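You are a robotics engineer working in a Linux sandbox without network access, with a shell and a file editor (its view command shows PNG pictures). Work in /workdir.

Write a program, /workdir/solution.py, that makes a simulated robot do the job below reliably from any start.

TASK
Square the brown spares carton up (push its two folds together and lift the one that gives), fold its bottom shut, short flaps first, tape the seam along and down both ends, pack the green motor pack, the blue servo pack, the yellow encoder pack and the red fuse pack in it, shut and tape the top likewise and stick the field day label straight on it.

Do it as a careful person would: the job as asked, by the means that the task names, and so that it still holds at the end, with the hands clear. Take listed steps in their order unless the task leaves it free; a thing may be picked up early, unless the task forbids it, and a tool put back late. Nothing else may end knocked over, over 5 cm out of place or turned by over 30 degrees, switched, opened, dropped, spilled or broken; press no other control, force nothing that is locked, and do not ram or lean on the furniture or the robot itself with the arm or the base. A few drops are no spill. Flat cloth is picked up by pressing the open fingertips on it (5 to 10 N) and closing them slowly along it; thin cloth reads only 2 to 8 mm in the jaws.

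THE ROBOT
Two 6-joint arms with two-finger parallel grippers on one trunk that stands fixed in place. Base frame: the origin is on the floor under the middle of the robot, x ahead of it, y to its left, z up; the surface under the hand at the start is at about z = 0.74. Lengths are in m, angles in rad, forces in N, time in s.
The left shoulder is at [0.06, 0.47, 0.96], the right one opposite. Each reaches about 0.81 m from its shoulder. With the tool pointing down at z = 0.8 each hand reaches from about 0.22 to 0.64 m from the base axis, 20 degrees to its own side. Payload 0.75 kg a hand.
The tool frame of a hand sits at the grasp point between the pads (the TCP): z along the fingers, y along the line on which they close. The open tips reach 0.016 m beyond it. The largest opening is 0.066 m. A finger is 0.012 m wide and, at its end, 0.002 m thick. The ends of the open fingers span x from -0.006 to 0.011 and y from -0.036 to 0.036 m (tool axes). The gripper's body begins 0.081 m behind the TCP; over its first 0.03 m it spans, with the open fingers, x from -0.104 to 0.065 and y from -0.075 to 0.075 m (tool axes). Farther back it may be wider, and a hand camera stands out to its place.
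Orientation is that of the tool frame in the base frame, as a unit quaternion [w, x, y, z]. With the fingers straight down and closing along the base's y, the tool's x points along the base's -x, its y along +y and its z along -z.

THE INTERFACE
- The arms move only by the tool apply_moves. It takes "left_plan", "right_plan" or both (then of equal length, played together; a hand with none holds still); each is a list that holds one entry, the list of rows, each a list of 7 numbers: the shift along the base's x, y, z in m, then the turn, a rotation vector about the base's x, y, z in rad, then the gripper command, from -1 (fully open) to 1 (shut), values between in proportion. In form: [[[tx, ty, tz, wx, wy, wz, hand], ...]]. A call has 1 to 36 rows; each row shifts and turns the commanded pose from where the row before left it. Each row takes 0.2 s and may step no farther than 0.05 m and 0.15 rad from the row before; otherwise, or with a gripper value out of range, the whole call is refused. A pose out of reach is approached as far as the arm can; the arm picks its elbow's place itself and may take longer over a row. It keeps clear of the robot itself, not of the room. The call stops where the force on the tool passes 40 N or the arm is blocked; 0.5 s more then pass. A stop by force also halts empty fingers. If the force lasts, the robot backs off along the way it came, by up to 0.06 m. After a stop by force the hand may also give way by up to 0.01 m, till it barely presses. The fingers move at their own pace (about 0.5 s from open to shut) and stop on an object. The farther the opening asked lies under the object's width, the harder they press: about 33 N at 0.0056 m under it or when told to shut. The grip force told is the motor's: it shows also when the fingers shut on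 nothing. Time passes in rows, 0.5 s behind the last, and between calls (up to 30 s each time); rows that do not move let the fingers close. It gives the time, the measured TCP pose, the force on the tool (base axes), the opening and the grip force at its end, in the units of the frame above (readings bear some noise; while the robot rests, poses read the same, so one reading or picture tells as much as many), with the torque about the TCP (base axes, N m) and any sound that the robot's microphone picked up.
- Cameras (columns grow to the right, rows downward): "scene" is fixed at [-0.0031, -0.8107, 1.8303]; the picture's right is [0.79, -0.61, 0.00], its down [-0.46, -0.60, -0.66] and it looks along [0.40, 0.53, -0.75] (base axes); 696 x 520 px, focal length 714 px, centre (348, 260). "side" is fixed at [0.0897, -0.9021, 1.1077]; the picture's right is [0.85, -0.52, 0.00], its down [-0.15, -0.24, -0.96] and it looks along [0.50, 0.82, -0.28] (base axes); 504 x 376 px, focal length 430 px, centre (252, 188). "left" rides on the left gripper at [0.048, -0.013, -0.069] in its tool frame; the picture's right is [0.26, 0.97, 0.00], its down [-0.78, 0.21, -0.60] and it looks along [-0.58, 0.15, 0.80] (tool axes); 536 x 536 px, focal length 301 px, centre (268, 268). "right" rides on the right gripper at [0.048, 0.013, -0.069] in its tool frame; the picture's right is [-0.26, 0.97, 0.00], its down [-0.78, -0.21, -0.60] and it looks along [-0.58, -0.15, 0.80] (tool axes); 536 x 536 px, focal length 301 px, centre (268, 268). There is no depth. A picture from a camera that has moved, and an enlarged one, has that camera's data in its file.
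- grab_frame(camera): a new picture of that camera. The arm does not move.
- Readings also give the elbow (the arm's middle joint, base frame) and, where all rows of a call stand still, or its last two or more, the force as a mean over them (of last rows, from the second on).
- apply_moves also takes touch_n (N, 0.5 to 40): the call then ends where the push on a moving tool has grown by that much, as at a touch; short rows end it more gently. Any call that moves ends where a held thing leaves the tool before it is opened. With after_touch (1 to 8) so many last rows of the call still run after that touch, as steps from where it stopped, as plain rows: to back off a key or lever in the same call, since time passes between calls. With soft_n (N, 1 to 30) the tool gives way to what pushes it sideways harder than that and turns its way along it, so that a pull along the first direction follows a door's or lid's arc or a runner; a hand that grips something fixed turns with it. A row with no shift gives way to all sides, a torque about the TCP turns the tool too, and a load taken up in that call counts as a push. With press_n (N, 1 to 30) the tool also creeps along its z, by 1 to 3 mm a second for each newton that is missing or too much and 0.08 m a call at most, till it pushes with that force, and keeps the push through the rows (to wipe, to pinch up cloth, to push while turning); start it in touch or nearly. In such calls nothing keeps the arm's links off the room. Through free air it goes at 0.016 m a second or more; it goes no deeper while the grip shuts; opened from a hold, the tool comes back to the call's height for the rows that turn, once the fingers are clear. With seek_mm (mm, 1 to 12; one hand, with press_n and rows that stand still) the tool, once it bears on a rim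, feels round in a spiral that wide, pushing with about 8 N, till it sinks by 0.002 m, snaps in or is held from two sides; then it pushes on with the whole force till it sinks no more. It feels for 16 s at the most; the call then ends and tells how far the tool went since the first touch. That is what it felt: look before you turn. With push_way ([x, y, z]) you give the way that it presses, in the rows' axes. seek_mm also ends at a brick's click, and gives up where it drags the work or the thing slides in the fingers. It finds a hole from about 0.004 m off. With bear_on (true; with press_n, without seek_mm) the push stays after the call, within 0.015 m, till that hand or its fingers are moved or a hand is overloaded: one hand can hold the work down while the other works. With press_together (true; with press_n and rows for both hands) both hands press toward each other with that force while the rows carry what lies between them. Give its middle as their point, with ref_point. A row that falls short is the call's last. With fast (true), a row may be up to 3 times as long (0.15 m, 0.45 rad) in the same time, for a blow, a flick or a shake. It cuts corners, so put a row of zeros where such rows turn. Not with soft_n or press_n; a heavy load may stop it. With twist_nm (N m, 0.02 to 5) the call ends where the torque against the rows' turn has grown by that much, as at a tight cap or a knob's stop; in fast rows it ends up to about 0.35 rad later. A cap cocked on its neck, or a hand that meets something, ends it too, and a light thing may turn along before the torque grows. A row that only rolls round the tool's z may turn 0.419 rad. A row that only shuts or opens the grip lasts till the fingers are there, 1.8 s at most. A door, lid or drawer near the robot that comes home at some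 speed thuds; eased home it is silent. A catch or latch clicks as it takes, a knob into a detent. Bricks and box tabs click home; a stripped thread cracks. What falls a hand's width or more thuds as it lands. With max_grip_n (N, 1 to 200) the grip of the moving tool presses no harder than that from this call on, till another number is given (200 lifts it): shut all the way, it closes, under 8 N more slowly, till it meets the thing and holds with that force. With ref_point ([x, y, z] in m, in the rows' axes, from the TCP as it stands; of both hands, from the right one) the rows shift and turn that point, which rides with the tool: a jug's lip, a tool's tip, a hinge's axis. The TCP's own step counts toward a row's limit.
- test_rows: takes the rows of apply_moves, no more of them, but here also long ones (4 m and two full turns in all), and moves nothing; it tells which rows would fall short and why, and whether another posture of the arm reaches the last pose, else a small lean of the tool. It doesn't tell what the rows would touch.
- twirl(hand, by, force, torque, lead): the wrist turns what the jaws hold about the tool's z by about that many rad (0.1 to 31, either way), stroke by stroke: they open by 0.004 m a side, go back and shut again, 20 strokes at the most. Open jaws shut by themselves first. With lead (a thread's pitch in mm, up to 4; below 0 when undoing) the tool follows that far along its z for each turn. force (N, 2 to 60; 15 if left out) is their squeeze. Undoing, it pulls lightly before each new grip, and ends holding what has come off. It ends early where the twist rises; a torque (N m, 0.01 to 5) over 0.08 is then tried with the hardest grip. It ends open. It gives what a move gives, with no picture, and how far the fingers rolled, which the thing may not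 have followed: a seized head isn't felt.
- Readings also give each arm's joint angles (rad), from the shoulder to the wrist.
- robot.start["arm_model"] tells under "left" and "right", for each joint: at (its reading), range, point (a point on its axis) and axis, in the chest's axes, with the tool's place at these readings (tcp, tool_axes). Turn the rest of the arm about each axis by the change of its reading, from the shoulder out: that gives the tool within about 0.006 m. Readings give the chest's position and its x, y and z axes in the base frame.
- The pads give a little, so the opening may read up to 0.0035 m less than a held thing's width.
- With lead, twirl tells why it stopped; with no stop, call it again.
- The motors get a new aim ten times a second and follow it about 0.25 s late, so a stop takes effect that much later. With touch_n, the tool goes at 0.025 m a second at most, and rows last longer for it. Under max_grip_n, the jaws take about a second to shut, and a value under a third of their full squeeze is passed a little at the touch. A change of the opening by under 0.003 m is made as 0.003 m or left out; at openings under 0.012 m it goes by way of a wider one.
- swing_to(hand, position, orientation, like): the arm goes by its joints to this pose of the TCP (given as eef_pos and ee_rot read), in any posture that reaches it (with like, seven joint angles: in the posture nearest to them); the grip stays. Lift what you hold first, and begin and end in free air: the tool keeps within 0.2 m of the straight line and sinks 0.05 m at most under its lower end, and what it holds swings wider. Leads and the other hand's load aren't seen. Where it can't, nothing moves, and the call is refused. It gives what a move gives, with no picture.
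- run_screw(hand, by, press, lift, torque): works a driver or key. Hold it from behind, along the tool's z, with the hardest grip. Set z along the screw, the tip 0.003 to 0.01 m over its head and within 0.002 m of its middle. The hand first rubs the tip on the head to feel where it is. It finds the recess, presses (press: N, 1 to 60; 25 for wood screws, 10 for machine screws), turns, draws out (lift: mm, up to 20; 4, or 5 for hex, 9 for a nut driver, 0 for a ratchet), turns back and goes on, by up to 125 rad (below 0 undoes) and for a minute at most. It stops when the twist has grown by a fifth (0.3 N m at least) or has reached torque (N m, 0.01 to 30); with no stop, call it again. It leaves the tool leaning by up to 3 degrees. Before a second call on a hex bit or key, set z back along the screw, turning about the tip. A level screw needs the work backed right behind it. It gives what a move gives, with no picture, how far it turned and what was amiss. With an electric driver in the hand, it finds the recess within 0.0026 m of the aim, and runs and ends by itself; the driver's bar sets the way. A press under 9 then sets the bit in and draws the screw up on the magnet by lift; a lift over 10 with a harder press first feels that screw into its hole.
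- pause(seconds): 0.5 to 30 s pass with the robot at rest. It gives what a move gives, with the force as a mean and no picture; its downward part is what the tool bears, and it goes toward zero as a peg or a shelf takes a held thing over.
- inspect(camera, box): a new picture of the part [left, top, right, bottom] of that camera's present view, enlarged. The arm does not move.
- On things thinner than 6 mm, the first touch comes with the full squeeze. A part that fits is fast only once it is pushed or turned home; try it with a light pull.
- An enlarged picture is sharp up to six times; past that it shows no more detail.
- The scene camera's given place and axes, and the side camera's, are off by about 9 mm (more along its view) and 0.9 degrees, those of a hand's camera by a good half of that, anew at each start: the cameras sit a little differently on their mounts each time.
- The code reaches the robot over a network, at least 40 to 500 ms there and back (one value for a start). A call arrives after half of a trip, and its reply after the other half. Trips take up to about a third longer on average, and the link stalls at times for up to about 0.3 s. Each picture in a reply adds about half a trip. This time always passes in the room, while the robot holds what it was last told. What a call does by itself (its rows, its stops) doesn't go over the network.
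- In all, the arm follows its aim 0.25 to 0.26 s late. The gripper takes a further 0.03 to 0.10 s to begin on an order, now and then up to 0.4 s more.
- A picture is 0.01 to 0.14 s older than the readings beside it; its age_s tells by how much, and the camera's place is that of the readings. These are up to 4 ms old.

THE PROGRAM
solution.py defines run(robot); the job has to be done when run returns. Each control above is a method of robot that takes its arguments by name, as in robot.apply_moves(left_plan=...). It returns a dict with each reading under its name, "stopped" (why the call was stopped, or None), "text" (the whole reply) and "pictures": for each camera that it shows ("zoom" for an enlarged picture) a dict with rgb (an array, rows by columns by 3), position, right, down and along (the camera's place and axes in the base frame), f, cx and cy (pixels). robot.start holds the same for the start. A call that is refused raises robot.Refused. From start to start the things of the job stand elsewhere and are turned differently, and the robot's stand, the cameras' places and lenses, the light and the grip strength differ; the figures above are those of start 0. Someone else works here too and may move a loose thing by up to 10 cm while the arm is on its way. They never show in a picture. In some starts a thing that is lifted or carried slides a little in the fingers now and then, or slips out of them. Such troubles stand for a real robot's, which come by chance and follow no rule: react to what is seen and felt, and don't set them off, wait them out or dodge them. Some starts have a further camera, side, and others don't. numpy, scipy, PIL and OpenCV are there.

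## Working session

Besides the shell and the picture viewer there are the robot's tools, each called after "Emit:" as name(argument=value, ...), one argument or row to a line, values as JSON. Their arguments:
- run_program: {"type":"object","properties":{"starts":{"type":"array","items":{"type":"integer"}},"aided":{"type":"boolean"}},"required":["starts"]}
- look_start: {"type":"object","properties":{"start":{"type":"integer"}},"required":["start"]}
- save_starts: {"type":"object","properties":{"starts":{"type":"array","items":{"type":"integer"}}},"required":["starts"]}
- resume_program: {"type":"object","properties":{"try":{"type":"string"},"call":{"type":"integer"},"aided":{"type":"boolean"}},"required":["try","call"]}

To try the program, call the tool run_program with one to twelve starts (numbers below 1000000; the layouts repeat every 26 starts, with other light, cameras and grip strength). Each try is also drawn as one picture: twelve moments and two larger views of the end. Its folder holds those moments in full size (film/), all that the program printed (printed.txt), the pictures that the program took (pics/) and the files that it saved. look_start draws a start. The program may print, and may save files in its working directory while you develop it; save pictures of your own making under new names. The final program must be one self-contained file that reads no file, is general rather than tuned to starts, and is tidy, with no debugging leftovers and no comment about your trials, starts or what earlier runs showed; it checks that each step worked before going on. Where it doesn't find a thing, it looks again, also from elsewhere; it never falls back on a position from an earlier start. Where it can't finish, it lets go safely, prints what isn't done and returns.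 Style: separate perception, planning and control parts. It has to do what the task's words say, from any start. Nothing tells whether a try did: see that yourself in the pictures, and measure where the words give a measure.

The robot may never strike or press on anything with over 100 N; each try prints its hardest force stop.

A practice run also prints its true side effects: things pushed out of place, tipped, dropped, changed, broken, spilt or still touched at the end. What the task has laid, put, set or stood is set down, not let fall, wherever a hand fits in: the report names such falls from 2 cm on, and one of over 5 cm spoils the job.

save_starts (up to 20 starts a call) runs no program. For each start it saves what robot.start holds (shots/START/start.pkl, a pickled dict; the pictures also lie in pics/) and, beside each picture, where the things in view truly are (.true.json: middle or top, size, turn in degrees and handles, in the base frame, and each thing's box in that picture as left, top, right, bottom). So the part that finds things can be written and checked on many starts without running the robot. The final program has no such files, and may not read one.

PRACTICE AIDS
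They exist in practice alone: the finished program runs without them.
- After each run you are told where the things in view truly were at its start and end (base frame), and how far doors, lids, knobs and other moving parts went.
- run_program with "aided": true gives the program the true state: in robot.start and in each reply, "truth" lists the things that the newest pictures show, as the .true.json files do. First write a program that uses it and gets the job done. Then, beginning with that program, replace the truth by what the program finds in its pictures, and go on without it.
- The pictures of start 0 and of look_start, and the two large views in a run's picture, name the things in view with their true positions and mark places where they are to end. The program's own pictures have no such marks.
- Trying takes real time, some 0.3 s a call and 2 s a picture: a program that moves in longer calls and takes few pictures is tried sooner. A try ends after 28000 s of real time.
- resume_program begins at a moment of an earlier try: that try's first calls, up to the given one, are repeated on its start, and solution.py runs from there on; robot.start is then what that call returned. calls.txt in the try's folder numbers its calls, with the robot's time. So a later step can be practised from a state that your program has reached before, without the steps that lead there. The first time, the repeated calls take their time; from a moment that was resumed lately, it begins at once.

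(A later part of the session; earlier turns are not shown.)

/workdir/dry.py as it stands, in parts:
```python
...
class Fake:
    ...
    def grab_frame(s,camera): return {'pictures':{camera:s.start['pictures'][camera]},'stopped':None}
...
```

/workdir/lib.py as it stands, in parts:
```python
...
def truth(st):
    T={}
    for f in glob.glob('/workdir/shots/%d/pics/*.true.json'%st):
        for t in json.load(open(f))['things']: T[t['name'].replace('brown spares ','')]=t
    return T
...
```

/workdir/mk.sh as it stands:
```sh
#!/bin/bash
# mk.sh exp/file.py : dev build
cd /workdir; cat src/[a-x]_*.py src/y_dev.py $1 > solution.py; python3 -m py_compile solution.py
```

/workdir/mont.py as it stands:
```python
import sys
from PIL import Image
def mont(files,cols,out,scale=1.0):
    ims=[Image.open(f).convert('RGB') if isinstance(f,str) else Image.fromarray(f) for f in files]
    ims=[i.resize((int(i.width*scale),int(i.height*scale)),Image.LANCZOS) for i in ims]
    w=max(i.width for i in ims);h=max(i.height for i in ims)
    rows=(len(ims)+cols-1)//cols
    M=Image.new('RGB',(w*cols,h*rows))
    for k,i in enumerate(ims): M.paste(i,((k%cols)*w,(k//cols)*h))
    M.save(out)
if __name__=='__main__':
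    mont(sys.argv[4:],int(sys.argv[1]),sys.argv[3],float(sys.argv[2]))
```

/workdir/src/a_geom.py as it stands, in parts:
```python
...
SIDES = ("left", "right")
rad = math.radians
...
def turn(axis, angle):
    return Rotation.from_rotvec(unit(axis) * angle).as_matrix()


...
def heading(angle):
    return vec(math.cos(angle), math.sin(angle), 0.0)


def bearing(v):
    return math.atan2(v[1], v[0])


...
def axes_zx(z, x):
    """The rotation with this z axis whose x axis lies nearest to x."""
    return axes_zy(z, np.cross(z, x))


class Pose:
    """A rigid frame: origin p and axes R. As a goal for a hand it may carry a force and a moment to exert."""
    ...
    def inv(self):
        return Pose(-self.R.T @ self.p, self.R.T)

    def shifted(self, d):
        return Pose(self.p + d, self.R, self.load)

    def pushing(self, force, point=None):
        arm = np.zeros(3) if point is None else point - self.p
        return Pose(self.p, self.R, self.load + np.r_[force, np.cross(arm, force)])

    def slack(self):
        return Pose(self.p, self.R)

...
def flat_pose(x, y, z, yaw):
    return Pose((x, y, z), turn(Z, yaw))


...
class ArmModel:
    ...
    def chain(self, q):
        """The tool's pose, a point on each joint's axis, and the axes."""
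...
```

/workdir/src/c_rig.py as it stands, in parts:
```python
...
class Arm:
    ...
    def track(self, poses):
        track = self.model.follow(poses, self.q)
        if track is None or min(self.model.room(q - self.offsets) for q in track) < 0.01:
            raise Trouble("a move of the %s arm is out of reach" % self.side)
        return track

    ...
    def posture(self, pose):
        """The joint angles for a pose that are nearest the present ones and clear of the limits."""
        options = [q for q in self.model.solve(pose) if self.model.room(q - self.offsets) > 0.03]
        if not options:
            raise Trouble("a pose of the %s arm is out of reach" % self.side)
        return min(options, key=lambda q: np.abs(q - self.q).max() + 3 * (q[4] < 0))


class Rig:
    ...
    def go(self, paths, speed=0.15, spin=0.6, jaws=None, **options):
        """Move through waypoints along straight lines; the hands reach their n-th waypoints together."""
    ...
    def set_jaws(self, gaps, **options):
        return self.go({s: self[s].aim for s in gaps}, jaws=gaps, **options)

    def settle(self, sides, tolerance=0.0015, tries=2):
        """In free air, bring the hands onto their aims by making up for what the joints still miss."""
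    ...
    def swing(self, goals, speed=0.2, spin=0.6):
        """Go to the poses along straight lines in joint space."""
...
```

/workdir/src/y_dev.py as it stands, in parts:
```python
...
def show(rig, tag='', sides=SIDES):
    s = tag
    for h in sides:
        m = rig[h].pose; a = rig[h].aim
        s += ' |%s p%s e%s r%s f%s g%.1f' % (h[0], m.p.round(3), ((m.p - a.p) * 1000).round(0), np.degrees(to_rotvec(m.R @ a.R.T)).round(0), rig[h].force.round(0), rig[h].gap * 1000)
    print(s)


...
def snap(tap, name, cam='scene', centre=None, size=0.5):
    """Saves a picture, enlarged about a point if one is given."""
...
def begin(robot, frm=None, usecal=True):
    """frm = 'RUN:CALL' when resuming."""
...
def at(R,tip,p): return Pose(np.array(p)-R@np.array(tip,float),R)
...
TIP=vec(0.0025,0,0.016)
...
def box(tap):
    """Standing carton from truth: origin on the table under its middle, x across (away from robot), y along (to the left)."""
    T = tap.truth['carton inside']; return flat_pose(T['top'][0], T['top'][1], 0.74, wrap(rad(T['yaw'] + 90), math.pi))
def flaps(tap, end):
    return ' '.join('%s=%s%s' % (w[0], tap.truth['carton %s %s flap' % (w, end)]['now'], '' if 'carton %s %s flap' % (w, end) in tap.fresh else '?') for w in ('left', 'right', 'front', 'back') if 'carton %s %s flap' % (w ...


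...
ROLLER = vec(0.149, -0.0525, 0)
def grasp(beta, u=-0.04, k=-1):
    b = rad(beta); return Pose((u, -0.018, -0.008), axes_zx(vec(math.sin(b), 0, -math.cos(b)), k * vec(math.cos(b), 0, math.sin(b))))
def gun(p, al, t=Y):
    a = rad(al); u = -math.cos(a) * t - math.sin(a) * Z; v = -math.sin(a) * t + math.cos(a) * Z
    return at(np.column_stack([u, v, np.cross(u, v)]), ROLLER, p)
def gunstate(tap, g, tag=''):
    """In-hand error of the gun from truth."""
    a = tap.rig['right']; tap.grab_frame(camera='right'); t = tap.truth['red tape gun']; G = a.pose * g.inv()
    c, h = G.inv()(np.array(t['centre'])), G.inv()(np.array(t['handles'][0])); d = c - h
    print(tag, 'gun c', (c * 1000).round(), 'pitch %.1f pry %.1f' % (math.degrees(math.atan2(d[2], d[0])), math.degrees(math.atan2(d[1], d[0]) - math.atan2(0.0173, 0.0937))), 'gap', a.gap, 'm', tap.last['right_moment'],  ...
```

```bash
cd /workdir; cat k3.py; cat lib.py; cat sm.sh; cat shots/25/pics/000_scene.true.json | head -c 6000
```

```text
exec(open('k2.py').read().split("if __name__")[0]); exec(open('lib.py').read())
tip=vec(0.0025,0,0.016)
def lean(az,tau): 
    b=heading(az); return axes_zx(-b*math.sin(tau)-Z*math.cos(tau),b*math.cos(tau)-Z*math.sin(tau))
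for k,beta in ((-1,34),(1,34)):
  g=grasp(beta,-0.04,k)
  for top in (0.92,0.847):
    print('k',k,'top',top)
    for xc,yc in ((0.38,-0.06),(0.38,-0.12),(0.43,-0.06),(0.43,-0.12)):
        line='%.2f %.2f '%(xc,yc)
        for ta in (90,105,120,135):
            t=heading(rad(ta)); c=vec(xc,yc,top); w=np.cross(Z,t)
            key=[(-0.14,-0.05,85),(-0.125,0.012,85),(0,0.012,85),(0.125,0.012,85),(0.16,-0.03,105)]
            path=[gun(c+t*(a[0]+(b[0]-a[0])*s)+Z*(a[1]+(b[1]-a[1])*s),a[2]+(b[2]-a[2])*s,t)*g for a,b in zip(key,key[1:]) for s in (0,.25,.5,.75,1)]
            r=best(M['right'],path); L=[at(lean(rad(ta),rad(55)),tip,c+t*0.04),at(lean(rad(ta-35),rad(60)),tip,c+t*0.04-w*0.055)]
            line+=' | t%d R %s L %s'%(ta,'room %.2f q5 %.2f %.3f'%r[:3] if r else '   none                ',' '.join('%.3f'%norm(P.p-0.2*P.R[:,2]-M['left'].shoulder) for P in L))
        print(line)
import glob,re
for f in sorted(glob.glob('/workdir/src/[a-y]_*.py')): exec(open(f).read())
def gridded(im,hx,hy,step,every=0.01,c=(0,0)):
    im=im.copy()
    for x in np.arange(math.ceil((c[0]-hx)/every)*every,c[0]+hx,every):
        u=int(round((x-c[0]+hx)/step)); cv2.line(im,(u,0),(u,8),(255,255,0),1); cv2.putText(im,'%d'%round(x*1000),(u-10,20),0,0.33,(255,255,0))
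        for y in np.arange(math.ceil((c[1]-hy)/every)*every,c[1]+hy,every):
            v=int(round((hy-y+c[1])/step)); im[max(v-1,0):v+1,max(u-1,0):u+1]=(255,255,0); cv2.putText(im,'%d'%round(y*1000),(0,v+3),0,0.33,(255,255,0))
    return im
def out(ims,fn='/workdir/v/a.png',cols=None):
    H=max(i.shape[0] for i in ims); W=max(i.shape[1] for i in ims); cols=cols or len(ims)
    ims=[np.pad(i if i.ndim==3 else np.dstack([i]*3),((0,H-i.shape[0]),(0,W-i.shape[1]),(0,0))) for i in ims]; ims+=[ims[0]*0]*(-len(ims)%cols)
    cv2.imwrite(fn,np.vstack([np.hstack(ims[k:k+cols]) for k in range(0,len(ims),cols)])[...,::-1])
def truth(st):
    T={}
    for f in glob.glob('/workdir/shots/%d/pics/*.true.json'%st):
        for t in json.load(open(f))['things']: T[t['name'].replace('brown spares ','')]=t
    return T
def start(st): return pickle.load(open('/workdir/shots/%d/start.pkl'%st,'rb'))
#!/bin/bash
# sm.sh cols scale [glob] : montage of the newest run's snapshots
cd /workdir; rm -f v/a.png; D=${4:-$(ls -d runs/* | sort -V | tail -1)}; python3 mont.py $1 $2 v/a.png $(eval ls $D/s_${3:-*}.png); echo $D
{"time_s": 0.0, "things": [{"name": "green motor pack", "centre": [0.439, 0.077, 0.76], "size": [0.096, 0.042, 0.04], "yaw": -136.0, "tilt": 0, "foot_top_z": [0.74, 0.78], "box": [227, 209, 274, 259]}, {"name": "brown spares carton inside", "top": [0.475, -0.175, 0.818], "size": [0.208, 0.138], "yaw": -90.0}, {"name": "blue servo pack", "centre": [0.533, 0.196, 0.757], "size": [0.062, 0.046, 0.034], "yaw": -100.0, "tilt": 0, "foot_top_z": [0.74, 0.774], "box": [270, 174, 295, 205]}, {"name": "yellow encoder pack", "centre": [0.448, 0.231, 0.759], "size": [0.054, 0.048, 0.038], "yaw": -25.0, "tilt": 0, "foot_top_z": [0.74, 0.778], "box": [223, 173, 255, 202]}, {"name": "red fuse pack",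 "centre": [0.541, 0.092, 0.752], "size": [0.066, 0.038, 0.024], "yaw": -51.0, "tilt": 0, "foot_top_z": [0.74, 0.764], "box": [281, 206, 318, 235]}, {"name": "field day label", "centre": [0.625, 0.07, 0.815], "size": [0.062, 0.093, 0.0], "yaw": -90.0, "tilt": 0, "foot_top_z": [0.814, 0.816], "box": [315, 179, 370, 208]}, {"name": "brown spares carton left bottom flap", "centre": [0.435, -0.14, 0.748], "handles": [[0.405, -0.164, 0.749]], "moves": "turns", "axis": [0.0, -1.0, 0.03], "pivot": [0.473, -0.14, 0.748], "now": 0.0, "shut_open": [90.0, 0.0], "box": [248, 285, 313, 358]}, {"name": "brown spares carton front bottom flap", "centre": [0.431, -0.175, 0.742], "handles": [[0.401, -0.139, 0.742]], "moves": "turns", "axis": [0.0, 1.0, 0.0], "pivot": [0.469, -0.175, 0.742], "now": 0.0, "shut_open": [90.0, 0.0], "box": [246, 297, 311, 399]}, {"name": "brown spares carton left wall", "centre": [0.52, -0.14, 0.748], "moves": "turns", "axis": [-1.0, 0.0, 0.0], "pivot": [0.52, -0.215, 0.749], "now": 2.0, "shut_open": [90.0, 0.0], "box": [288, 272, 367, 346]}, {"name": "brown spares carton back bottom flap", "centre": [0.431, -0.325, 0.751], "handles": [[0.401, -0.361, 0.751]], "moves": "turns", "axis": [0.0, -1.0, 0.0], "pivot": [0.469, -0.325, 0.751], "now": 0.0, "shut_open": [90.0, 0.0], "box": [266, 348, 359, 488]}, {"name": "brown spares carton right bottom flap", "centre": [0.435, -0.36, 0.744], "handles": [[0.405, -0.336, 0.744]], "moves": "turns", "axis": [0.0, 1.0, -0.03], "pivot": [0.473, -0.36, 0.744], "now": -0.0, "shut_open": [90.0, 0.0], "box": [308, 470, 358, 488]}, {"name": "brown spares carton back wall", "centre": [0.52, -0.325, 0.751], "moves": "turns", "axis": [-1.0, 0.0, 0.0], "pivot": [0.52, -0.435, 0.749], "now": 178.0, "shut_open": [90.0, 0.0], "box": [311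, 330, 428, 472]}, {"name": "brown spares carton left top flap", "centre": [0.605, -0.14, 0.748], "handles": [[0.635, -0.14, 0.748]], "moves": "turns", "axis": [0.0, 1.0, -0.03], "pivot": [0.567, -0.14, 0.748], "now": 0.0, "shut_open": [90.0, 0.0], "box": [338, 263, 408, 330]}, {"name": "brown spares carton front top flap", "centre": [0.609, -0.175, 0.742], "handles": [[0.639, -0.175, 0.742]], "moves": "turns", "axis": [0.0, -1.0, 0.0], "pivot": [0.571, -0.175, 0.742], "now": 0.0, "shut_open": [90.0, 0.0], "box": [368, 264, 409, 331]}, {"name": "brown spares carton right wall", "centre": [0.52, -0.36, 0.744], "moves": "turns", "axis": [-1.0, 0.0, 0.0], "pivot": [0.52, -0.285, 0.743], "now": 2.0, "shut_open": [90.0, 0.0], "box": [362, 449, 425, 472]}]}
```

```bash
cd /workdir; cat >> src/y_dev.py <<'EOF'


def lean(az, tau):
    """Tool leaning back toward az by tau; jaws close across."""
    b = heading(az); return axes_zx(-b * math.sin(tau) - Z * math.cos(tau), b * math.cos(tau) - Z * math.sin(tau))
def tapes(tap):
    for k, t in tap.truth.items():
        if 'tape' in k and 'roll' not in k and k in tap.fresh: print('   ', k, {a: b for a, b in t.items() if a not in ('name', 'box')})
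EOF
cat > exp/e23.py <<'EOF'
def run(robot):
    tap,rig=begin(robot,'035:177'); sg={'left':1,'right':-1}; H=0.177
    def st(tag):
        tap.grab_frame(camera='scene'); show(rig,tag); print('   ',flaps(tap,'bottom'),tap.truth['carton inside']['top'],tap.truth['carton inside']['yaw'],tap.truth['carton left wall']['now'],tap.n)
    rig.go({'left':rig['left'].aim.slack().shifted(Z*0.08)},speed=0.08); st('free')
    B=box(tap)
    def clamp(s,B,out,dz=0,F=0):
        e=B.R[:,1]*sg[s]; return at(lean(bearing(e),rad(70)),TIP,B((0,0,0.135+dz))+e*(0.1135+out)).pushing(-e*F)
    rig.go({s:clamp(s,B,0.03,0.12) for s in SIDES},jaws={s:0.045 for s in SIDES})
    rig.go({s:clamp(s,B,0.02) for s in SIDES})
    rig.go({s:[clamp(s,B,0.003),clamp(s,B,0,0,7)] for s in SIDES},speed=0.05); st('clamp')
    B2=flat_pose(0.415,-0.10,0.74,rad(15))
    rig.go({s:[clamp(s,B,0,0.02,7),clamp(s,B2,0,0.02,7),clamp(s,B2,0,-0.002,7)] for s in SIDES},speed=0.06,spin=0.3); st('moved')
    rig.go({s:[clamp(s,B2,0.02),clamp(s,B2,0.03,0.14)] for s in SIDES},speed=0.1); st('off')
    B=box(tap); t=B.R[:,1]
    P=lambda z: at(lean(bearing(t),rad(55)),TIP,B((0,0.04,H+z)))
    rig.go({'left':P(0.09)},jaws={'left':0.066})
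    rig.go({'left':[P(0.05),P(0.006).pushing(-Z*15)]},speed=0.05); st('hold'); snap(tap,'hold','scene',B((0,0,0.2)),0.6)
    a=rig['right']; G=flat_pose(0.544,-0.566,0.769,rad(10)); g=grasp(31,-0.037)
    rig.swing({'right':(G*g).shifted(Z*0.15)}); rig.set_jaws({'right':0.05}); rig.go({'right':(G*g).shifted(Z*0.04)}); rig.settle(['right'])
    rig.go({'right':G*g},speed=0.05); rig.set_jaws({'right':0}); gunstate(tap,g,'shut')
    rig.go({'right':(G*g).shifted(Z*0.2)},speed=0.1); gunstate(tap,g,'up')
    P=gun(B((0,-0.17,0.14)),85,t)*g; q0=a.track([a.aim])[0]; q1=a.posture(P); print(q0,q1)
    for k in range(1,4):
        rig.swing({'right':a.model.chain(q0+(q1-q0)*k/3)[0]},spin=0.4); gunstate(tap,g,k)
    snap(tap,'upright','scene',B((0,-0.1,0.2)),0.6); snap(tap,'upright','side',B((0,-0.15,0.17)),0.3); print(tap.n)
EOF
./mk.sh exp/e23.py; python3 dry.py 035:177 v | cut -c1-200
```

```text
free |l p[ 0.412 -0.101  1.083] e[ 1. -7. 69.] r[-6. -3.  1.] f[-2.  3. 23.] g66.0 |r p[ 0.429 -0.154  0.988] e[ 1. -1.  0.] r[-0.  0. -0.] f[ 1. -1. -2.] g0.0
    l=90.5? r=90.6? f=90.3? b=90.4? [0.399, -0.15, 0.911] -103.0 88.6 179
clamp |l p[ 0.408 -0.055  0.94 ] e[-20. -29.  58.] r[-6. -1. -2.] f[-2.  3. 23.] g45.0 |r p[ 0.369 -0.266  0.871] e[ -1.   8. -11.] r[0. 1. 2.] f[ 1. -1. -2.] g45.0
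    l=90.5? r=90.6? f=90.3? b=90.4? [0.399, -0.15, 0.911] -103.0 88.6 183
moved |l p[0.377 0.003 0.935] e[ -5. -21.  55.] r[-5. -3. -0.] f[-2.  3. 23.] g45.0 |r p[ 0.439 -0.206  0.87 ] e[ -9.  17. -11.] r[-1.  0.  3.] f[ 1. -1. -2.] g45.0
    l=90.5? r=90.6? f=90.3? b=90.4? [0.399, -0.15, 0.911] -103.0 88.6 185
off |l p[0.377 0.044 1.083] e[ 3. -9. 60.] r[-5. -4.  1.] f[-2.  3. 23.] g45.0 |r p[ 0.455 -0.254  1.02 ] e[-1. -2. -2.] r[-1. -1.  1.] f[ 1. -1. -2.] g45.0
    l=90.5? r=90.6? f=90.3? b=90.4? [0.399, -0.15, 0.911] -103.0 88.6 187
hold |l p[ 0.404 -0.098  0.93 ] e[-6.  1. -4.] r[ 1.  1. -0.] f[-2.  3. 23.] g66.0 |r p[ 0.455 -0.254  1.02 ] e[-1. -2. -2.] r[-1. -1.  1.] f[ 1. -1. -2.] g45.0
    l=90.5? r=90.6? f=90.3? b=90.4? [0.399, -0.15, 0.911] -103.0 88.6 190
shut gun c [-2.  4.  6.] pitch 0.4 pry -0.0 gap 0.0 m [0.08, -0.01, -0.02] f [ 0.7 -0.6 -2.4] stale 199
up gun c [  -3.    2. -200.] pitch -0.6 pry 0.4 gap 0.0 m [0.08, -0.01, -0.02] f [ 0.7 -0.6 -2.4] stale 201
[-0.3762  0.135   1.8376  0.4108  0.7396 -0.797 ] [ 0.9175 -0.3822  2.2578 -1.1123  1.1005 -1.5845]
1 gun c [  13.  -75. -227.] pitch 8.8 pry -52.4 gap 0.0 m [0.08, -0.01, -0.02] f [ 0.7 -0.6 -2.4] stale 203
2 gun c [  57.   16. -304.] pitch -64.6 pry -91.4 gap 0.0 m [0.08, -0.01, -0.02] f [ 0.7 -0.6 -2.4] stale 205
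3 gun c [ 272.  130. -230.] pitch -90.9 pry -101.7 gap 0.0 m [0.08, -0.01, -0.02] f [ 0.7 -0.6 -2.4] stale 207
209
dry ok, t=313
```

Emit:
resume_program(
  try="035_start25",
  call=177,
  aided=true,
)

```text
start 25: the program ran to its end; ended at 316 s after 32 calls; force stops 0; side effects: sp carton back bottom is still touched; sp carton front bottom is still touched; sp gun is still touched; picture: runs/036_start25/film.png
truly, at the start (base frame, m): green motor pack middle [0.439, 0.077, 0.76], turned -136.0 degrees; brown spares carton inside top [0.475, -0.175, 0.818], turned -90.0 degrees; blue servo pack middle [0.533, 0.196, 0.757], turned -100.0 degrees; yellow encoder pack middle [0.448, 0.231, 0.759], turned -25.0 degrees; red fuse pack middle [0.541, 0.092, 0.752], turned -51.0 degrees; field day label middle [0.625, 0.07, 0.815], turned -90.0 degrees; brown spares carton left bottom flap middle [0.435, -0.14, 0.748], turned to 0.0 degrees (shut 90.0, open 0.0); brown spares carton front bottom flap middle [0.431, -0.175, 0.742], turned to 0.0 degrees (shut 90.0, open 0.0); brown spares carton left wall middle [0.52, -0.14, 0.748], turned to 2.0 degrees (shut 90.0, open 0.0); brown spares carton back bottom flap middle [0.431, -0.325, 0.751], turned to 0.0 degrees (shut 90.0, open 0.0); brown spares carton right bottom flap middle [0.435, -0.36, 0.744], turned to -0.0 degrees (shut 90.0, open 0.0); brown spares carton back wall middle [0.52, -0.325, 0.751], turned to 178.0 degrees (shut 90.0, open 0.0); brown spares carton left top flap middle [0.605, -0.14, 0.748], turned to 0.0 degrees (shut 90.0, open 0.0); brown spares carton front top flap middle [0.609, -0.175, 0.742], turned to 0.0 degrees (shut 90.0, open 0.0); brown spares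 carton right wall middle [0.52, -0.36, 0.744], turned to 2.0 degrees (shut 90.0, open 0.0)
truly, at the end (base frame, m): brown spares carton middle [0.371, -0.109, 0.866], turned -75.0 degrees; green motor pack middle [0.42, 0.34, 0.76], turned -177.0 degrees; brown spares carton inside top [0.445, -0.088, 0.911], turned -75.0 degrees; blue servo pack middle [0.498, 0.378, 0.774], turned -173.0 degrees; yellow encoder pack middle [0.402, 0.409, 0.759], turned 1.0 degrees; red fuse pack middle [0.516, 0.284, 0.752], turned 6.0 degrees; field day label middle [0.625, 0.07, 0.815], turned -90.0 degrees; brown spares carton left bottom flap middle [0.425, -0.019, 0.913], turned to 90.0 degrees (shut 90.0, open 0.0); brown spares carton front bottom flap middle [0.407, -0.099, 0.917], turned to 90.3 degrees (shut 90.0, open 0.0); red tape gun middle [0.499, -0.29, 1.022], turned -27.0 degrees; brown spares carton back bottom flap middle [0.483, -0.08, 0.917], turned to 90.3 degrees (shut 90.0, open 0.0); brown spares carton left wall middle [0.415, 0.018, 0.866], turned to 89.0 degrees (shut 90.0, open 0.0); brown spares carton back wall middle [0.519, -0.07, 0.866], turned to 91.0 degrees (shut 90.0, open 0.0); brown spares carton right bottom flap middle [0.465, -0.16, 0.913], turned to 90.0 degrees (shut 90.0, open 0.0); brown spares carton left top flap middle [0.415, 0.018, 0.781], turned to -0.0 degrees (shut 90.0, open 0.0); brown spares carton front top flap middle [0.372, -0.108, 0.778], turned to 1.4 degrees (shut 90.0, open 0.0)
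truly, parts that move: brown spares carton left bottom flap turns from 90 (shut) to 0 (open) degrees: 0 at the start, 0 to 90.6 on the way, 90 at the end; brown spares carton front bottom flap turns from 90 (shut) to 0 (open) degrees: 0 at the start, -0.7 to 90.4 on the way, 90.3 at the end; brown spares carton left wall turns from 90 (shut) to 0 (open) degrees: 2 at the start, 2 to 91.3 on the way, 89 at the end; brown spares carton back bottom flap turns from 90 (shut) to 0 (open) degrees: 0 at the start, 0 to 90.4 on the way, 90.3 at the end; brown spares carton right bottom flap turns from 90 (shut) to 0 (open) degrees: -0 at the start, -0 to 90.6 on the way, 90 at the end; brown spares carton back wall turns from 90 (shut) to 0 (open) degrees: 178 at the start, 88.7 to 178 on the way, 91 at the end; brown spares carton left top flap turns from 90 (shut) to 0 (open) degrees: 0 at the start, 0 to 0 on the way, -0 at the end; brown spares carton front top flap turns from 90 (shut) to 0 (open) degrees: 0 at the start, 0 to 4 on the way, 1.4 at the end
free |l p[ 0.412 -0.096  1.01 ] e[ 1. -2. -4.] r[ 0.  0. -0.] f[-0. -1. -2.] g65.9 |r p[ 0.429 -0.154  0.989] e[ 1. -0.  1.] r[-0.  0. -0.] f[ 1. -0. -2.] g0.0
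    l=88.1 r=88.2 f=52.2 b=53.0 [0.401, -0.151, 0.911] -103.0 88.6 179
clamp |l p[ 0.431 -0.026  0.885] e[1. 0. 2.] r[-0.  0. -0.] f[-2. 11.  2.] g44.9 |r p[ 0.375 -0.278  0.885] e[ 3. -2.  3.] r[ 1.  0. -0.] f[ -4. -10.   2.] g44.5
    l=87.8 r=87.9 f=52.0 b=52.8 [0.401, -0.152, 0.911] -102.0 89.0 183
moved |l p[0.385 0.023 0.886] e[ 3. -1.  5.] r[-1. -0. -0.] f[-2.  8.  2.] g44.9 |r p[ 0.451 -0.228  0.884] e[ 3. -4.  3.] r[ 0. -0. -1.] f[-2. -8.  1.] g44.5
    l=87.8 r=87.9 f=51.9 b=52.7 [0.446, -0.092, 0.911] -74.0 89.0 185
off |l p[0.375 0.053 1.021] e[ 1.  1. -2.] r[0. 0. 0.] f[ 1. -1. -4.] g44.9 |r p[ 0.457 -0.251  1.024] e[1. 1. 1.] r[-0. -0.  0.] f[ 1.  0. -3.] g44.5
    l=87.8 r=87.9 f=51.9 b=52.7 [0.445, -0.088, 0.911] -75.0 89.0 187
hold |l p[ 0.428 -0.039  0.935] e[-4. -1.  1.] r[ 0. -0. -1.] f[ 0.  0. 24.] g65.9 |r p[ 0.457 -0.251  1.025] e[1. 1. 2.] r[-0. -0.  0.] f[ 1.  0. -2.] g44.5
    l=90.0 r=90.0 f=90.3 b=90.3 [0.445, -0.088, 0.911] -75.0 89.0 190
shut gun c [-2.  1. -4.] pitch -0.4 pry 0.6 gap 0.0218 m [0.03, 0.12, 0.0] f [-4.3  1.7  3.6]  199
up gun c [ 0. -0. -6.] pitch -5.6 pry 0.2 gap 0.0218 m [-0.14, 0.17, -0.02] f [ 1.2 -0.3 -6.6]  201
[-0.3761  0.136   1.8363  0.4106  0.7399 -0.7967] [ 0.5468 -0.0796  1.9665 -0.8798  0.3777 -2.2228]
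1 gun c [ 3.  4. -5.] pitch -5.3 pry -0.1 gap 0.0218 m [-0.18, 0.16, -0.05] f [ 6.5  0.2 -4.5]  203
2 gun c [ 6.  3. -1.] pitch -5.4 pry -0.0 gap 0.0218 m [-0.06, -0.13, 0.04] f [ 4.5  0.3 -4.7]  205
3 gun c [ 7. -2.  1.] pitch -5.6 pry -0.3 gap 0.0218 m [0.13, 0.1, -0.13] f [ 4.7  2.9 -2.9]  207
209
```

```bash
cd /workdir; ./sm.sh 2 0.9; cut -c1-260 runs/036_start25/log.txt | head -12
```

```text
runs/036_start25
178 apply_moves [('l', 5)] {} t=278.1 stop=None | l p[0.4028, -0.0979, 1.0003] f[-0.1, -0.7, -2.5] m[-0.05, 0.01, 0.06] g0.0659/0.0 | r p[0.4203, -0.1563, 0.9829] f[0.7, -0.4, -1.7] m[0.06, -0.02, -0.03] g0.0/26.1 || stops so far: 3, the hardest at 40 N
179 grab_frame [] {'camera': 'scene'} t=278.1 stop=None
180 apply_moves [('l', 6), ('r', 6)] {} t=280.0 stop=None | l p[0.4257, -0.0004, 0.9937] f[0.8, -1.4, 2.2] m[0.04, -0.06, 0.03] g0.0449/0.0 | r p[0.3537, -0.2989, 1.0] f[3.7, 1.1, -0.6] m[-0.06, -0.03, -0.05] g0.0445/0.2 || stops so far: 3, the hardest at 40 N
181 apply_moves [('l', 5), ('r', 5)] {} t=281.6 stop=None | l p[0.4184, -0.0104, 0.8761] f[-3.1, 3.6, 1.1] m[0.01, 0.03, -0.13] g0.0449/0.0 | r p[0.3521, -0.2882, 0.8846] f[1.4, -0.4, 2.5] m[-0.07, 0.02, 0.04] g0.0445/0.0 || stops so far: 3, the hardest at 40 
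182 apply_moves [('l', 4), ('r', 4)] {} t=282.9 stop=None | l p[0.4153, -0.0295, 0.8765] f[-1.8, 10.9, 1.5] m[0.1, -0.03, 0.06] g0.0449/0.1 | r p[0.3606, -0.2703, 0.8856] f[-4.5, -9.9, 1.8] m[-0.1, 0.01, -0.05] g0.0445/0.1 || stops so far: 3, the hardest at 40
183 grab_frame [] {'camera': 'scene'} t=282.9 stop=None
184 apply_moves [('l', 13), ('r', 13)] {} t=286.1 stop=None | l p[0.3688, 0.0151, 0.8826] f[-2.1, 8.0, 1.7] m[0.1, 0.04, -0.07] g0.0449/0.0 | r p[0.4364, -0.2245, 0.8801] f[-1.6, -7.9, 0.9] m[0.04, 0.03, 0.08] g0.0445/0.0 || stops so far: 3, the hardest at 40 
185 grab_frame [] {'camera': 'scene'} t=286.1 stop=None
186 apply_moves [('l', 10), ('r', 10)] {} t=288.8 stop=None | l p[0.3612, 0.047, 1.0162] f[1.3, -0.8, -3.5] m[-0.03, 0.04, -0.04] g0.0449/0.0 | r p[0.4447, -0.2489, 1.0171] f[0.7, 0.4, -2.6] m[0.0, -0.04, -0.07] g0.0445/0.1 || stops so far: 3, the hardest at 4
187 grab_frame [] {'camera': 'scene'} t=288.8 stop=None
188 apply_moves [('l', 4)] {} t=290.2 stop=None | l p[0.421, -0.0423, 1.0113] f[-3.3, 3.1, 0.2] m[-0.03, 0.01, 0.03] g0.0659/0.1 | r p[0.4447, -0.2491, 1.0176] f[0.3, 0.7, -2.0] m[0.01, -0.04, -0.08] g0.0445/0.1 || stops so far: 3, the hardest at 40 N
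189 apply_moves [('l', 9)] {} t=292.6 stop=None | l p[0.4149, -0.0435, 0.9288] f[0.3, 0.1, 24.4] m[-0.16, -0.06, -0.14] g0.0659/0.1 | r p[0.445, -0.2491, 1.0181] f[1.0, 0.2, -2.4] m[0.01, -0.06, -0.07] g0.0445/0.2 || stops so far: 3, the hardest at 40 N
```

View /workdir/v/a.png

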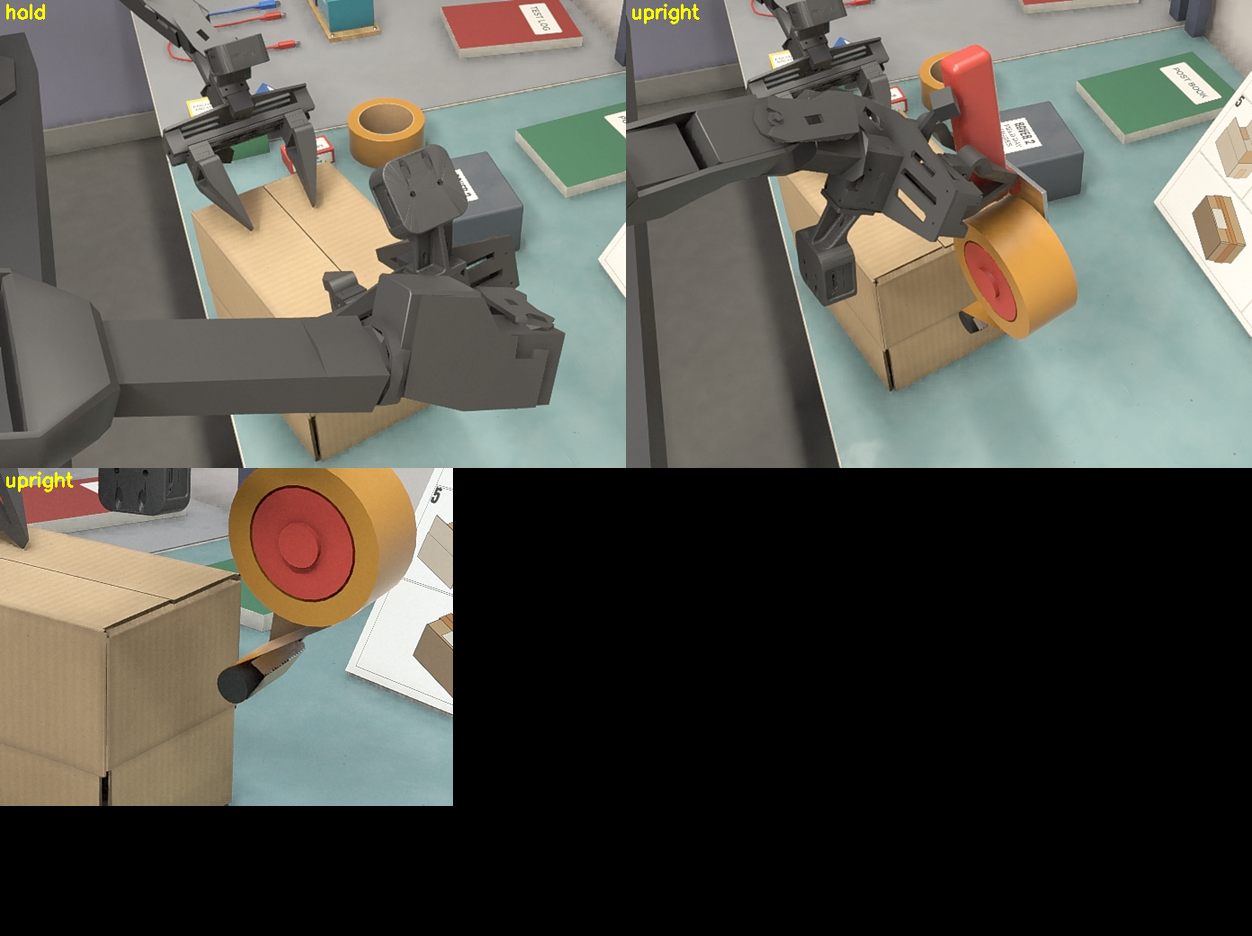

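```bash
cd /workdir; cat > exp/e24.py <<'EOF'
def run(robot):
    tap,rig=begin(robot,'036:209'); a=rig['right']; B=box(tap); t=B.R[:,1]; TOP=0.180; END=0.1135; r=0.012
    g=(grasp(31,-0.037).inv()*Pose((0.007,-0.002,0.001),turn(Y,rad(5.6)))).inv()
    def P(s,h,al=85,F=(0,0,0)):
        p=B((0,s,TOP+h)); G=gun(p,al,t); return (G*g).pushing(Z*4.5,G((0.025,0.005,0))).pushing(np.array(F,float),p)
    def st(tag,pic=True):
        G=a.pose*g.inv(); r=B.inv()(G(ROLLER)); print(tag,'s %.0f h %.0f lat %.0f al %.1f'%(r[1]*1000,(r[2]-TOP)*1000,r[0]*1000,math.degrees(math.atan2(-G.R[2,0],-G.R[:,0]@t))),end=' '); gunstate(tap,g)
        if pic: snap(tap,tag,'side',G(ROLLER)+Z*0.01,0.22)
        print('   ',flaps(tap,'bottom'),tap.truth['carton inside']['top'],tap.truth['carton inside']['yaw']); tapes(tap)
    rig.go({'right':P(-END-r-0.015,-0.05)},speed=0.06); st('off',False)
    rig.go({'right':[P(-END-r,-0.05),P(-END-r,-0.05,F=t*6)]},speed=0.03); st('press')
    rig.go({'right':P(-END-r,-0.015,F=t*6)},speed=0.03); st('up')
    rig.go({'right':[P(-END-r*math.cos(b),r*math.sin(b),F=6*(t*math.cos(b)-Z*math.sin(b))) for b in np.radians([0,30,60,90])]},speed=0.03); st('corner')
    rig.go({'right':P(-0.04,r,F=-Z*6)},speed=0.04); st('top'); snap(tap,'top','scene',B((0,-0.08,0.18)),0.35)
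EOF
./mk.sh exp/e24.py; python3 dry.py 036:209
```

```text
dry ok, t=325
```

Emit:
resume_program(
  try="036_start25",
  call=209,
  aided=true,
)

```text
start 25: the program ran to its end; ended at 327 s after 15 calls; force stops 0; side effects: sp carton back bottom is still touched; sp carton front bottom is still touched; sp gun is still touched; picture: runs/037_start25/film.png
truly, at the start (base frame, m): green motor pack middle [0.439, 0.077, 0.76], turned -136.0 degrees; brown spares carton inside top [0.475, -0.175, 0.818], turned -90.0 degrees; blue servo pack middle [0.533, 0.196, 0.757], turned -100.0 degrees; yellow encoder pack middle [0.448, 0.231, 0.759], turned -25.0 degrees; red fuse pack middle [0.541, 0.092, 0.752], turned -51.0 degrees; field day label middle [0.625, 0.07, 0.815], turned -90.0 degrees; brown spares carton left bottom flap middle [0.435, -0.14, 0.748], turned to 0.0 degrees (shut 90.0, open 0.0); brown spares carton front bottom flap middle [0.431, -0.175, 0.742], turned to 0.0 degrees (shut 90.0, open 0.0); brown spares carton left wall middle [0.52, -0.14, 0.748], turned to 2.0 degrees (shut 90.0, open 0.0); brown spares carton back bottom flap middle [0.431, -0.325, 0.751], turned to 0.0 degrees (shut 90.0, open 0.0); brown spares carton right bottom flap middle [0.435, -0.36, 0.744], turned to -0.0 degrees (shut 90.0, open 0.0); brown spares carton back wall middle [0.52, -0.325, 0.751], turned to 178.0 degrees (shut 90.0, open 0.0); brown spares carton left top flap middle [0.605, -0.14, 0.748], turned to 0.0 degrees (shut 90.0, open 0.0); brown spares carton front top flap middle [0.609, -0.175, 0.742], turned to 0.0 degrees (shut 90.0, open 0.0); brown spares carton right wall middle [0.52, -0.36, 0.744], turned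 to 2.0 degrees (shut 90.0, open 0.0)
truly, at the end (base frame, m): brown spares carton middle [0.371, -0.109, 0.866], turned -75.0 degrees; green motor pack middle [0.42, 0.34, 0.76], turned -177.0 degrees; brown spares carton inside top [0.445, -0.088, 0.911], turned -75.0 degrees; yellow encoder pack middle [0.402, 0.409, 0.759], turned 1.0 degrees; red fuse pack middle [0.516, 0.284, 0.752], turned 6.0 degrees; field day label middle [0.625, 0.07, 0.815], turned -90.0 degrees; brown spares carton left bottom flap middle [0.425, -0.018, 0.913], turned to 90.0 degrees (shut 90.0, open 0.0); brown spares carton front bottom flap middle [0.407, -0.098, 0.917], turned to 90.3 degrees (shut 90.0, open 0.0); red tape gun middle [0.465, -0.167, 1.077], turned -91.0 degrees; brown spares carton back bottom flap middle [0.483, -0.08, 0.917], turned to 90.3 degrees (shut 90.0, open 0.0); brown spares carton left wall middle [0.415, 0.018, 0.866], turned to 89.0 degrees (shut 90.0, open 0.0); brown spares carton back wall middle [0.519, -0.07, 0.866], turned to 91.0 degrees (shut 90.0, open 0.0); brown spares carton right bottom flap middle [0.465, -0.16, 0.913], turned to 90.0 degrees (shut 90.0, open 0.0); brown spares carton front top flap middle [0.371, -0.108, 0.778], turned to 1.4 degrees (shut 90.0, open 0.0); brown spares carton right wall middle [0.475, -0.197, 0.866], turned to 89.0 degrees (shut 90.0, open 0.0); brown spares carton back top flap middle [0.519, -0.07, 0.778], turned to 0.7 degrees (shut 90.0, open 0.0)
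truly, parts that move: brown spares carton left bottom flap turns from 90 (shut) to 0 (open) degrees: 0 at the start, 0 to 90.5 on the way, 90 at the end; brown spares carton front bottom flap turns from 90 (shut) to 0 (open) degrees: 0 at the start, 0 to 90.3 on the way, 90.3 at the end; brown spares carton left wall turns from 90 (shut) to 0 (open) degrees: 2 at the start, 2 to 89 on the way, 89 at the end; brown spares carton back bottom flap turns from 90 (shut) to 0 (open) degrees: 0 at the start, 0 to 90.4 on the way, 90.3 at the end; brown spares carton right bottom flap turns from 90 (shut) to 0 (open) degrees: -0 at the start, -0 to 90.6 on the way, 90 at the end; brown spares carton back wall turns from 90 (shut) to 0 (open) degrees: 178 at the start, 91 to 178 on the way, 91 at the end; brown spares carton left top flap turns from 90 (shut) to 0 (open) degrees: 0 at the start, 0 to 0 on the way, -0 at the end; brown spares carton front top flap turns from 90 (shut) to 0 (open) degrees: 0 at the start, 0 to 3.5 on the way, 1.4 at the end
off s -140 h -42 lat 6 al 85.2  gun c [-1. -0. -1.] pitch -0.0 pry -0.5 gap 0.0218 m [0.11, -0.04, 0.07] f [-4.  -1.5 -4.7]  211
    l=90.0 r=90.0 f=90.3 b=90.3 [0.445, -0.088, 0.911] -75.0
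    red tape gun {'centre': [0.495, -0.26, 1.031], 'size': [0.307, 0.125, 0.058], 'yaw': -61.0, 'tilt': 91, 'foot_top_z': [0.873, 1.19], 'handles': [[0.487, -0.237, 1.123]]}
press s -113 h -39 lat 9 al 87.2  gun c [-1.  3.  0.] pitch 0.4 pry 3.5 gap 0.0225 m [-1.0, -0.21, -0.08] f [-0.8 -6.9 -5.7]  213
    l=90.0 r=90.0 f=90.3 b=90.3 [0.445, -0.088, 0.911] -75.0
    red tape gun {'centre': [0.491, -0.242, 1.034], 'size': [0.307, 0.125, 0.058], 'yaw': -63.0, 'tilt': 91, 'foot_top_z': [0.874, 1.195], 'handles': [[0.482, -0.216, 1.125]]}
up s -100 h 1 lat 10 al 89.1  gun c [-1.  4.  0.] pitch 0.5 pry 4.8 gap 0.0231 m [-0.48, -0.2, 0.08] f [ 1.9 -3.8 -3.8]  216
    l=90.0 r=90.0 f=90.3 b=90.3 [0.445, -0.088, 0.911] -75.0
    red tape gun {'centre': [0.488, -0.236, 1.072], 'size': [0.307, 0.125, 0.058], 'yaw': -57.0, 'tilt': 92, 'foot_top_z': [0.913, 1.232], 'handles': [[0.478, -0.211, 1.164]]}
corner s -120 h 2 lat -5 al 83.6  gun c [1. 0. 0.] pitch 0.5 pry -0.2 gap 0.0218 m [0.19, -0.06, 0.08] f [-3.8 -2.8 -5.4]  219
    l=90.0 r=90.0 f=90.3 b=90.3 [0.445, -0.088, 0.911] -75.0
    red tape gun {'centre': [0.484, -0.239, 1.075], 'size': [0.307, 0.125, 0.058], 'yaw': -91.0, 'tilt': 88, 'foot_top_z': [0.915, 1.235], 'handles': [[0.48, -0.212, 1.166]]}
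top s -45 h 3 lat -5 al 83.9  gun c [0. 1. 0.] pitch -0.2 pry -0.4 gap 0.0218 m [0.19, 0.02, 0.04] f [-2.8 -4.3 -4.6]  222
    l=90.0 r=90.0 f=90.3 b=90.3 [0.445, -0.088, 0.911] -75.0
    red tape gun {'centre': [0.465, -0.167, 1.077], 'size': [0.307, 0.125, 0.058], 'yaw': -91.0, 'tilt': 88, 'foot_top_z': [0.917, 1.237], 'handles': [[0.46, -0.141, 1.168]]}
```

```bash
cd /workdir; ./sm.sh 3 0.9
```

```text
runs/037_start25
```

View /workdir/v/a.png

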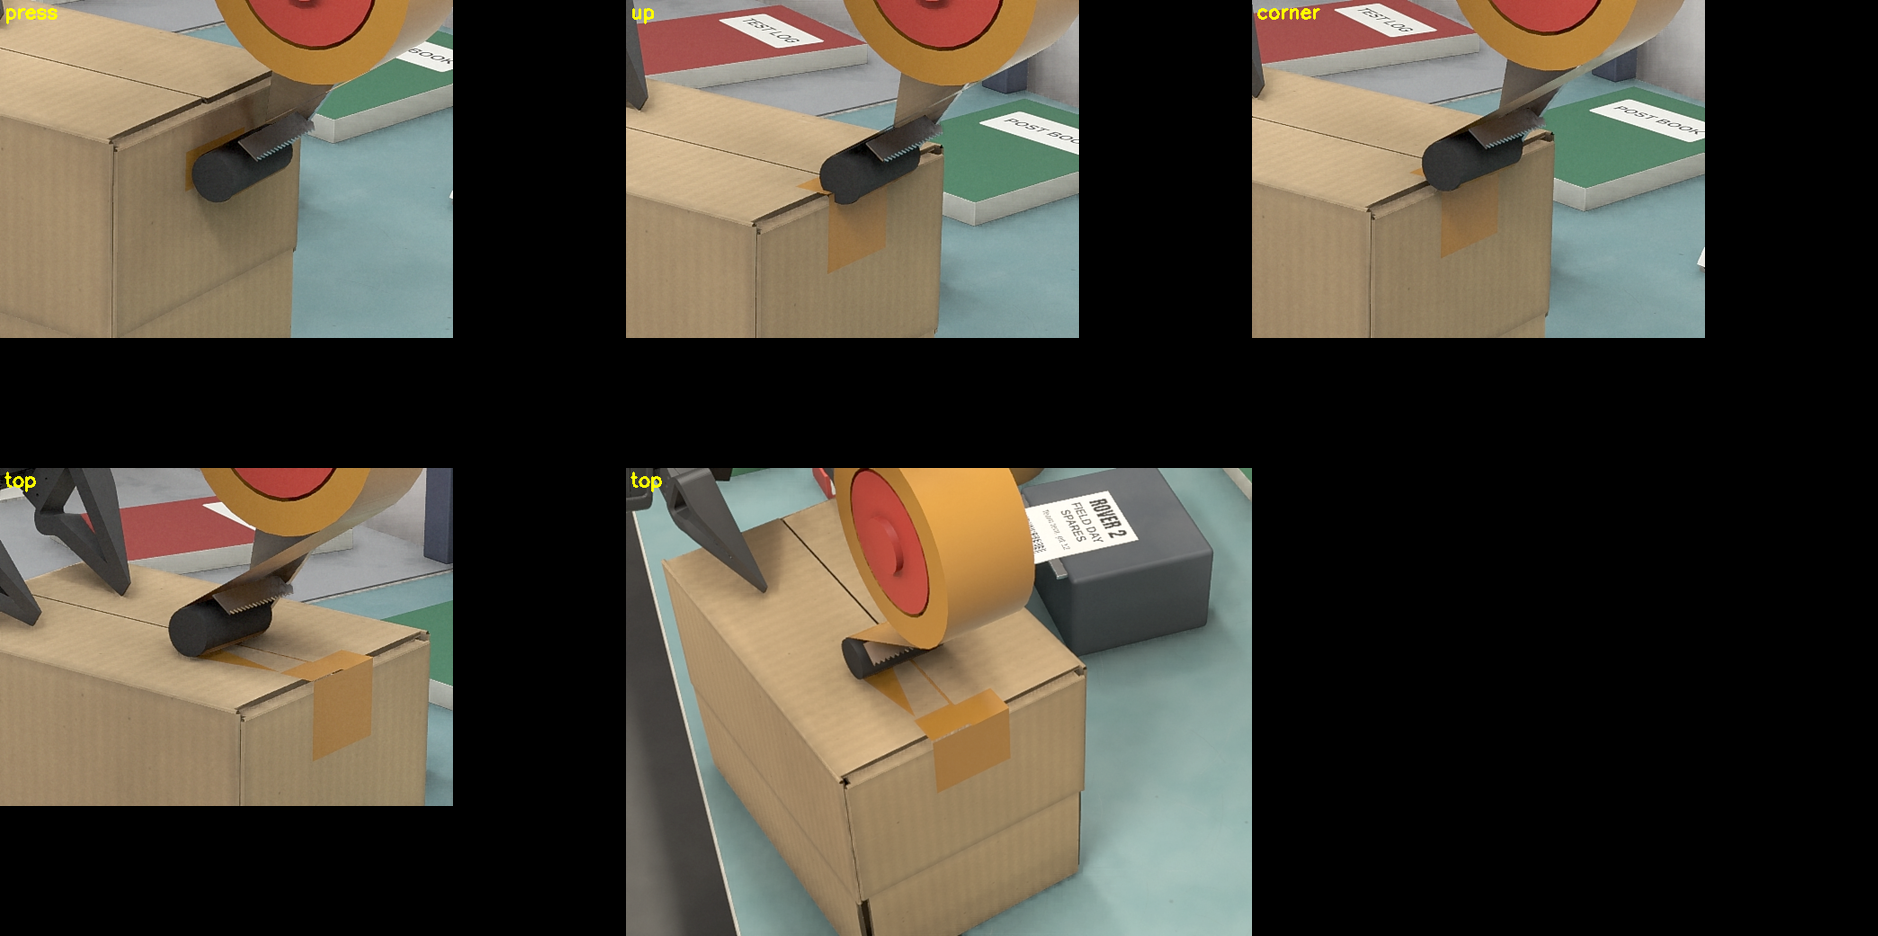

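```bash
cd /workdir; sed -i 's/^ROLLER = .*/ROLLER = vec(0.1415, -0.0505, 0)/' src/y_dev.py; cat > exp/e24.py <<'EOF'
def run(robot):
    tap,rig=begin(robot,'036:209'); a=rig['right']; B=box(tap); t=B.R[:,1]; TOP=0.179; END=0.1135; r=0.012
    g=(grasp(31,-0.037).inv()*Pose((0.007,-0.002,0.001),turn(Y,rad(5.6)))).inv()
    def P(s,h,al=85,F=(0,0,0)):
        p=B((0,s,TOP+h)); G=gun(p,al,t); return (G*g).pushing(Z*4.5,G((0.025,0.005,0))).pushing(np.array(F,float),p)
    def st(tag,pic=True):
        G=a.pose*g.inv(); r=B.inv()(G(ROLLER)); print(tag,'s %.0f h %.0f lat %.0f al %.1f roll %.1f'%(r[1]*1000,(r[2]-TOP)*1000,r[0]*1000,math.degrees(math.atan2(-G.R[2,0],-G.R[:,0]@t)),math.degrees(G.R[2,2])),end=' '); gunstate(tap,g)
        if pic: snap(tap,tag,'side',G(ROLLER)+Z*0.01-t*0.03,0.25)
        print('   ',flaps(tap,'bottom'),tap.truth['carton inside']['top'],tap.truth['carton inside']['yaw'])
    rig.go({'right':P(-END-r-0.015,-0.055)},speed=0.06); rig.settle(['right']); st('off',False)
    rig.go({'right':[P(-END-r,-0.055),P(-END-r,-0.055,F=t*5)]},speed=0.03); st('press',False)
    rig.go({'right':P(-END-r,-0.015,F=t*5)},speed=0.03); st('up',False)
    rig.go({'right':[P(-END-r*math.cos(b),r*math.sin(b),F=(3*t*math.cos(b)-8*Z*math.sin(b))) for b in np.radians([0,30,60,90])]},speed=0.03); st('corner',False)
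    rig.go({'right':P(-0.04,r,F=-Z*10+t*2)},speed=0.04); st('top')
    L=lambda z,s=0.04: at(lean(bearing(t)-rad(35),rad(60)),TIP,B((0.058,s,TOP+z)))
    rig.go({'left':rig['left'].aim.slack().shifted(Z*0.03+t*0.01)},speed=0.06); st('lift',False)
    rig.go({'left':L(0.035)},jaws={'left':0.0}); rig.go({'left':[L(0.006),L(0.003).pushing(-Z*14)]},speed=0.05); show(rig)
    rig.go({'right':P(0.04,r,F=-Z*10+t*2)},speed=0.04); st('mid'); snap(tap,'mid','scene',B((0,0,0.2)),0.45)
    rig.go({'right':P(0.105,r,F=-Z*10+t*2)},speed=0.04); st('end')
    rig.go({'right':[P(0.115,r,F=-Z*4+t*2),P(0.16,r,F=t*2)]},speed=0.04); st('over'); snap(tap,'over','scene',B((0,0,0.2)),0.45); print(tap.n)
EOF
./mk.sh exp/e24.py; python3 dry.py 036:209
```

```text
 lat -10 al 86.0 roll 3.3  gun c [ 40. 137.  -5.] pitch -8.8 pry 1.0 gap 0.0 m [0.13, 0.1, -0.13] f [ 4.7  2.9 -2.9] stale 221
    l=90.0? r=90.0? f=90.3? b=90.3? [0.445, -0.088, 0.911] -75.0
lift s -29 h -11 lat -10 al 86.0 roll 3.3  gun c [ 40. 137.  -5.] pitch -8.8 pry 1.0 gap 0.0 m [0.13, 0.1, -0.13] f [ 4.7  2.9 -2.9] stale 224
    l=90.0? r=90.0? f=90.3? b=90.3? [0.445, -0.088, 0.911] -75.0

Traceback (most recent call last):
  File "/workdir/dry.py", line 48, in <module>
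    with contextlib.redirect_stdout(buf if len(sys.argv)<3 else sys.stdout): G['run'](f)
  File "/workdir/solution.py", line 588, in run
    rig.go({'left':L(0.035)},jaws={'left':0.0}); rig.go({'left':[L(0.006),L(0.003).pushing(-Z*14)]},speed=0.05); show(rig)
  File "/workdir/solution.py", line 360, in go
    return self.play(steps, **options)
  File "/workdir/solution.py", line 335, in play
    reply = self.note(self.robot.apply_moves(**plans, **options))
  File "/workdir/solution.py", line 410, in call
    r = f(**k); self.n += 1; self._take(r)
  File "/workdir/dry.py", line 34, in apply_moves
    P=G['Pose'](P.p+row[:3],G['from_rotvec'](row[3:6])@P.R); q2=s.m[h].follow([P],q)[0]
TypeError: 'NoneType' object is not subscriptable
```

```bash
cd /workdir; sed -i 's/L=lambda z,s=0.04:/L=lambda z,s=0.07:/' exp/e24.py; ./mk.sh exp/e24.py; python3 dry.py 036:209
```

```text
dry ok, t=339
```

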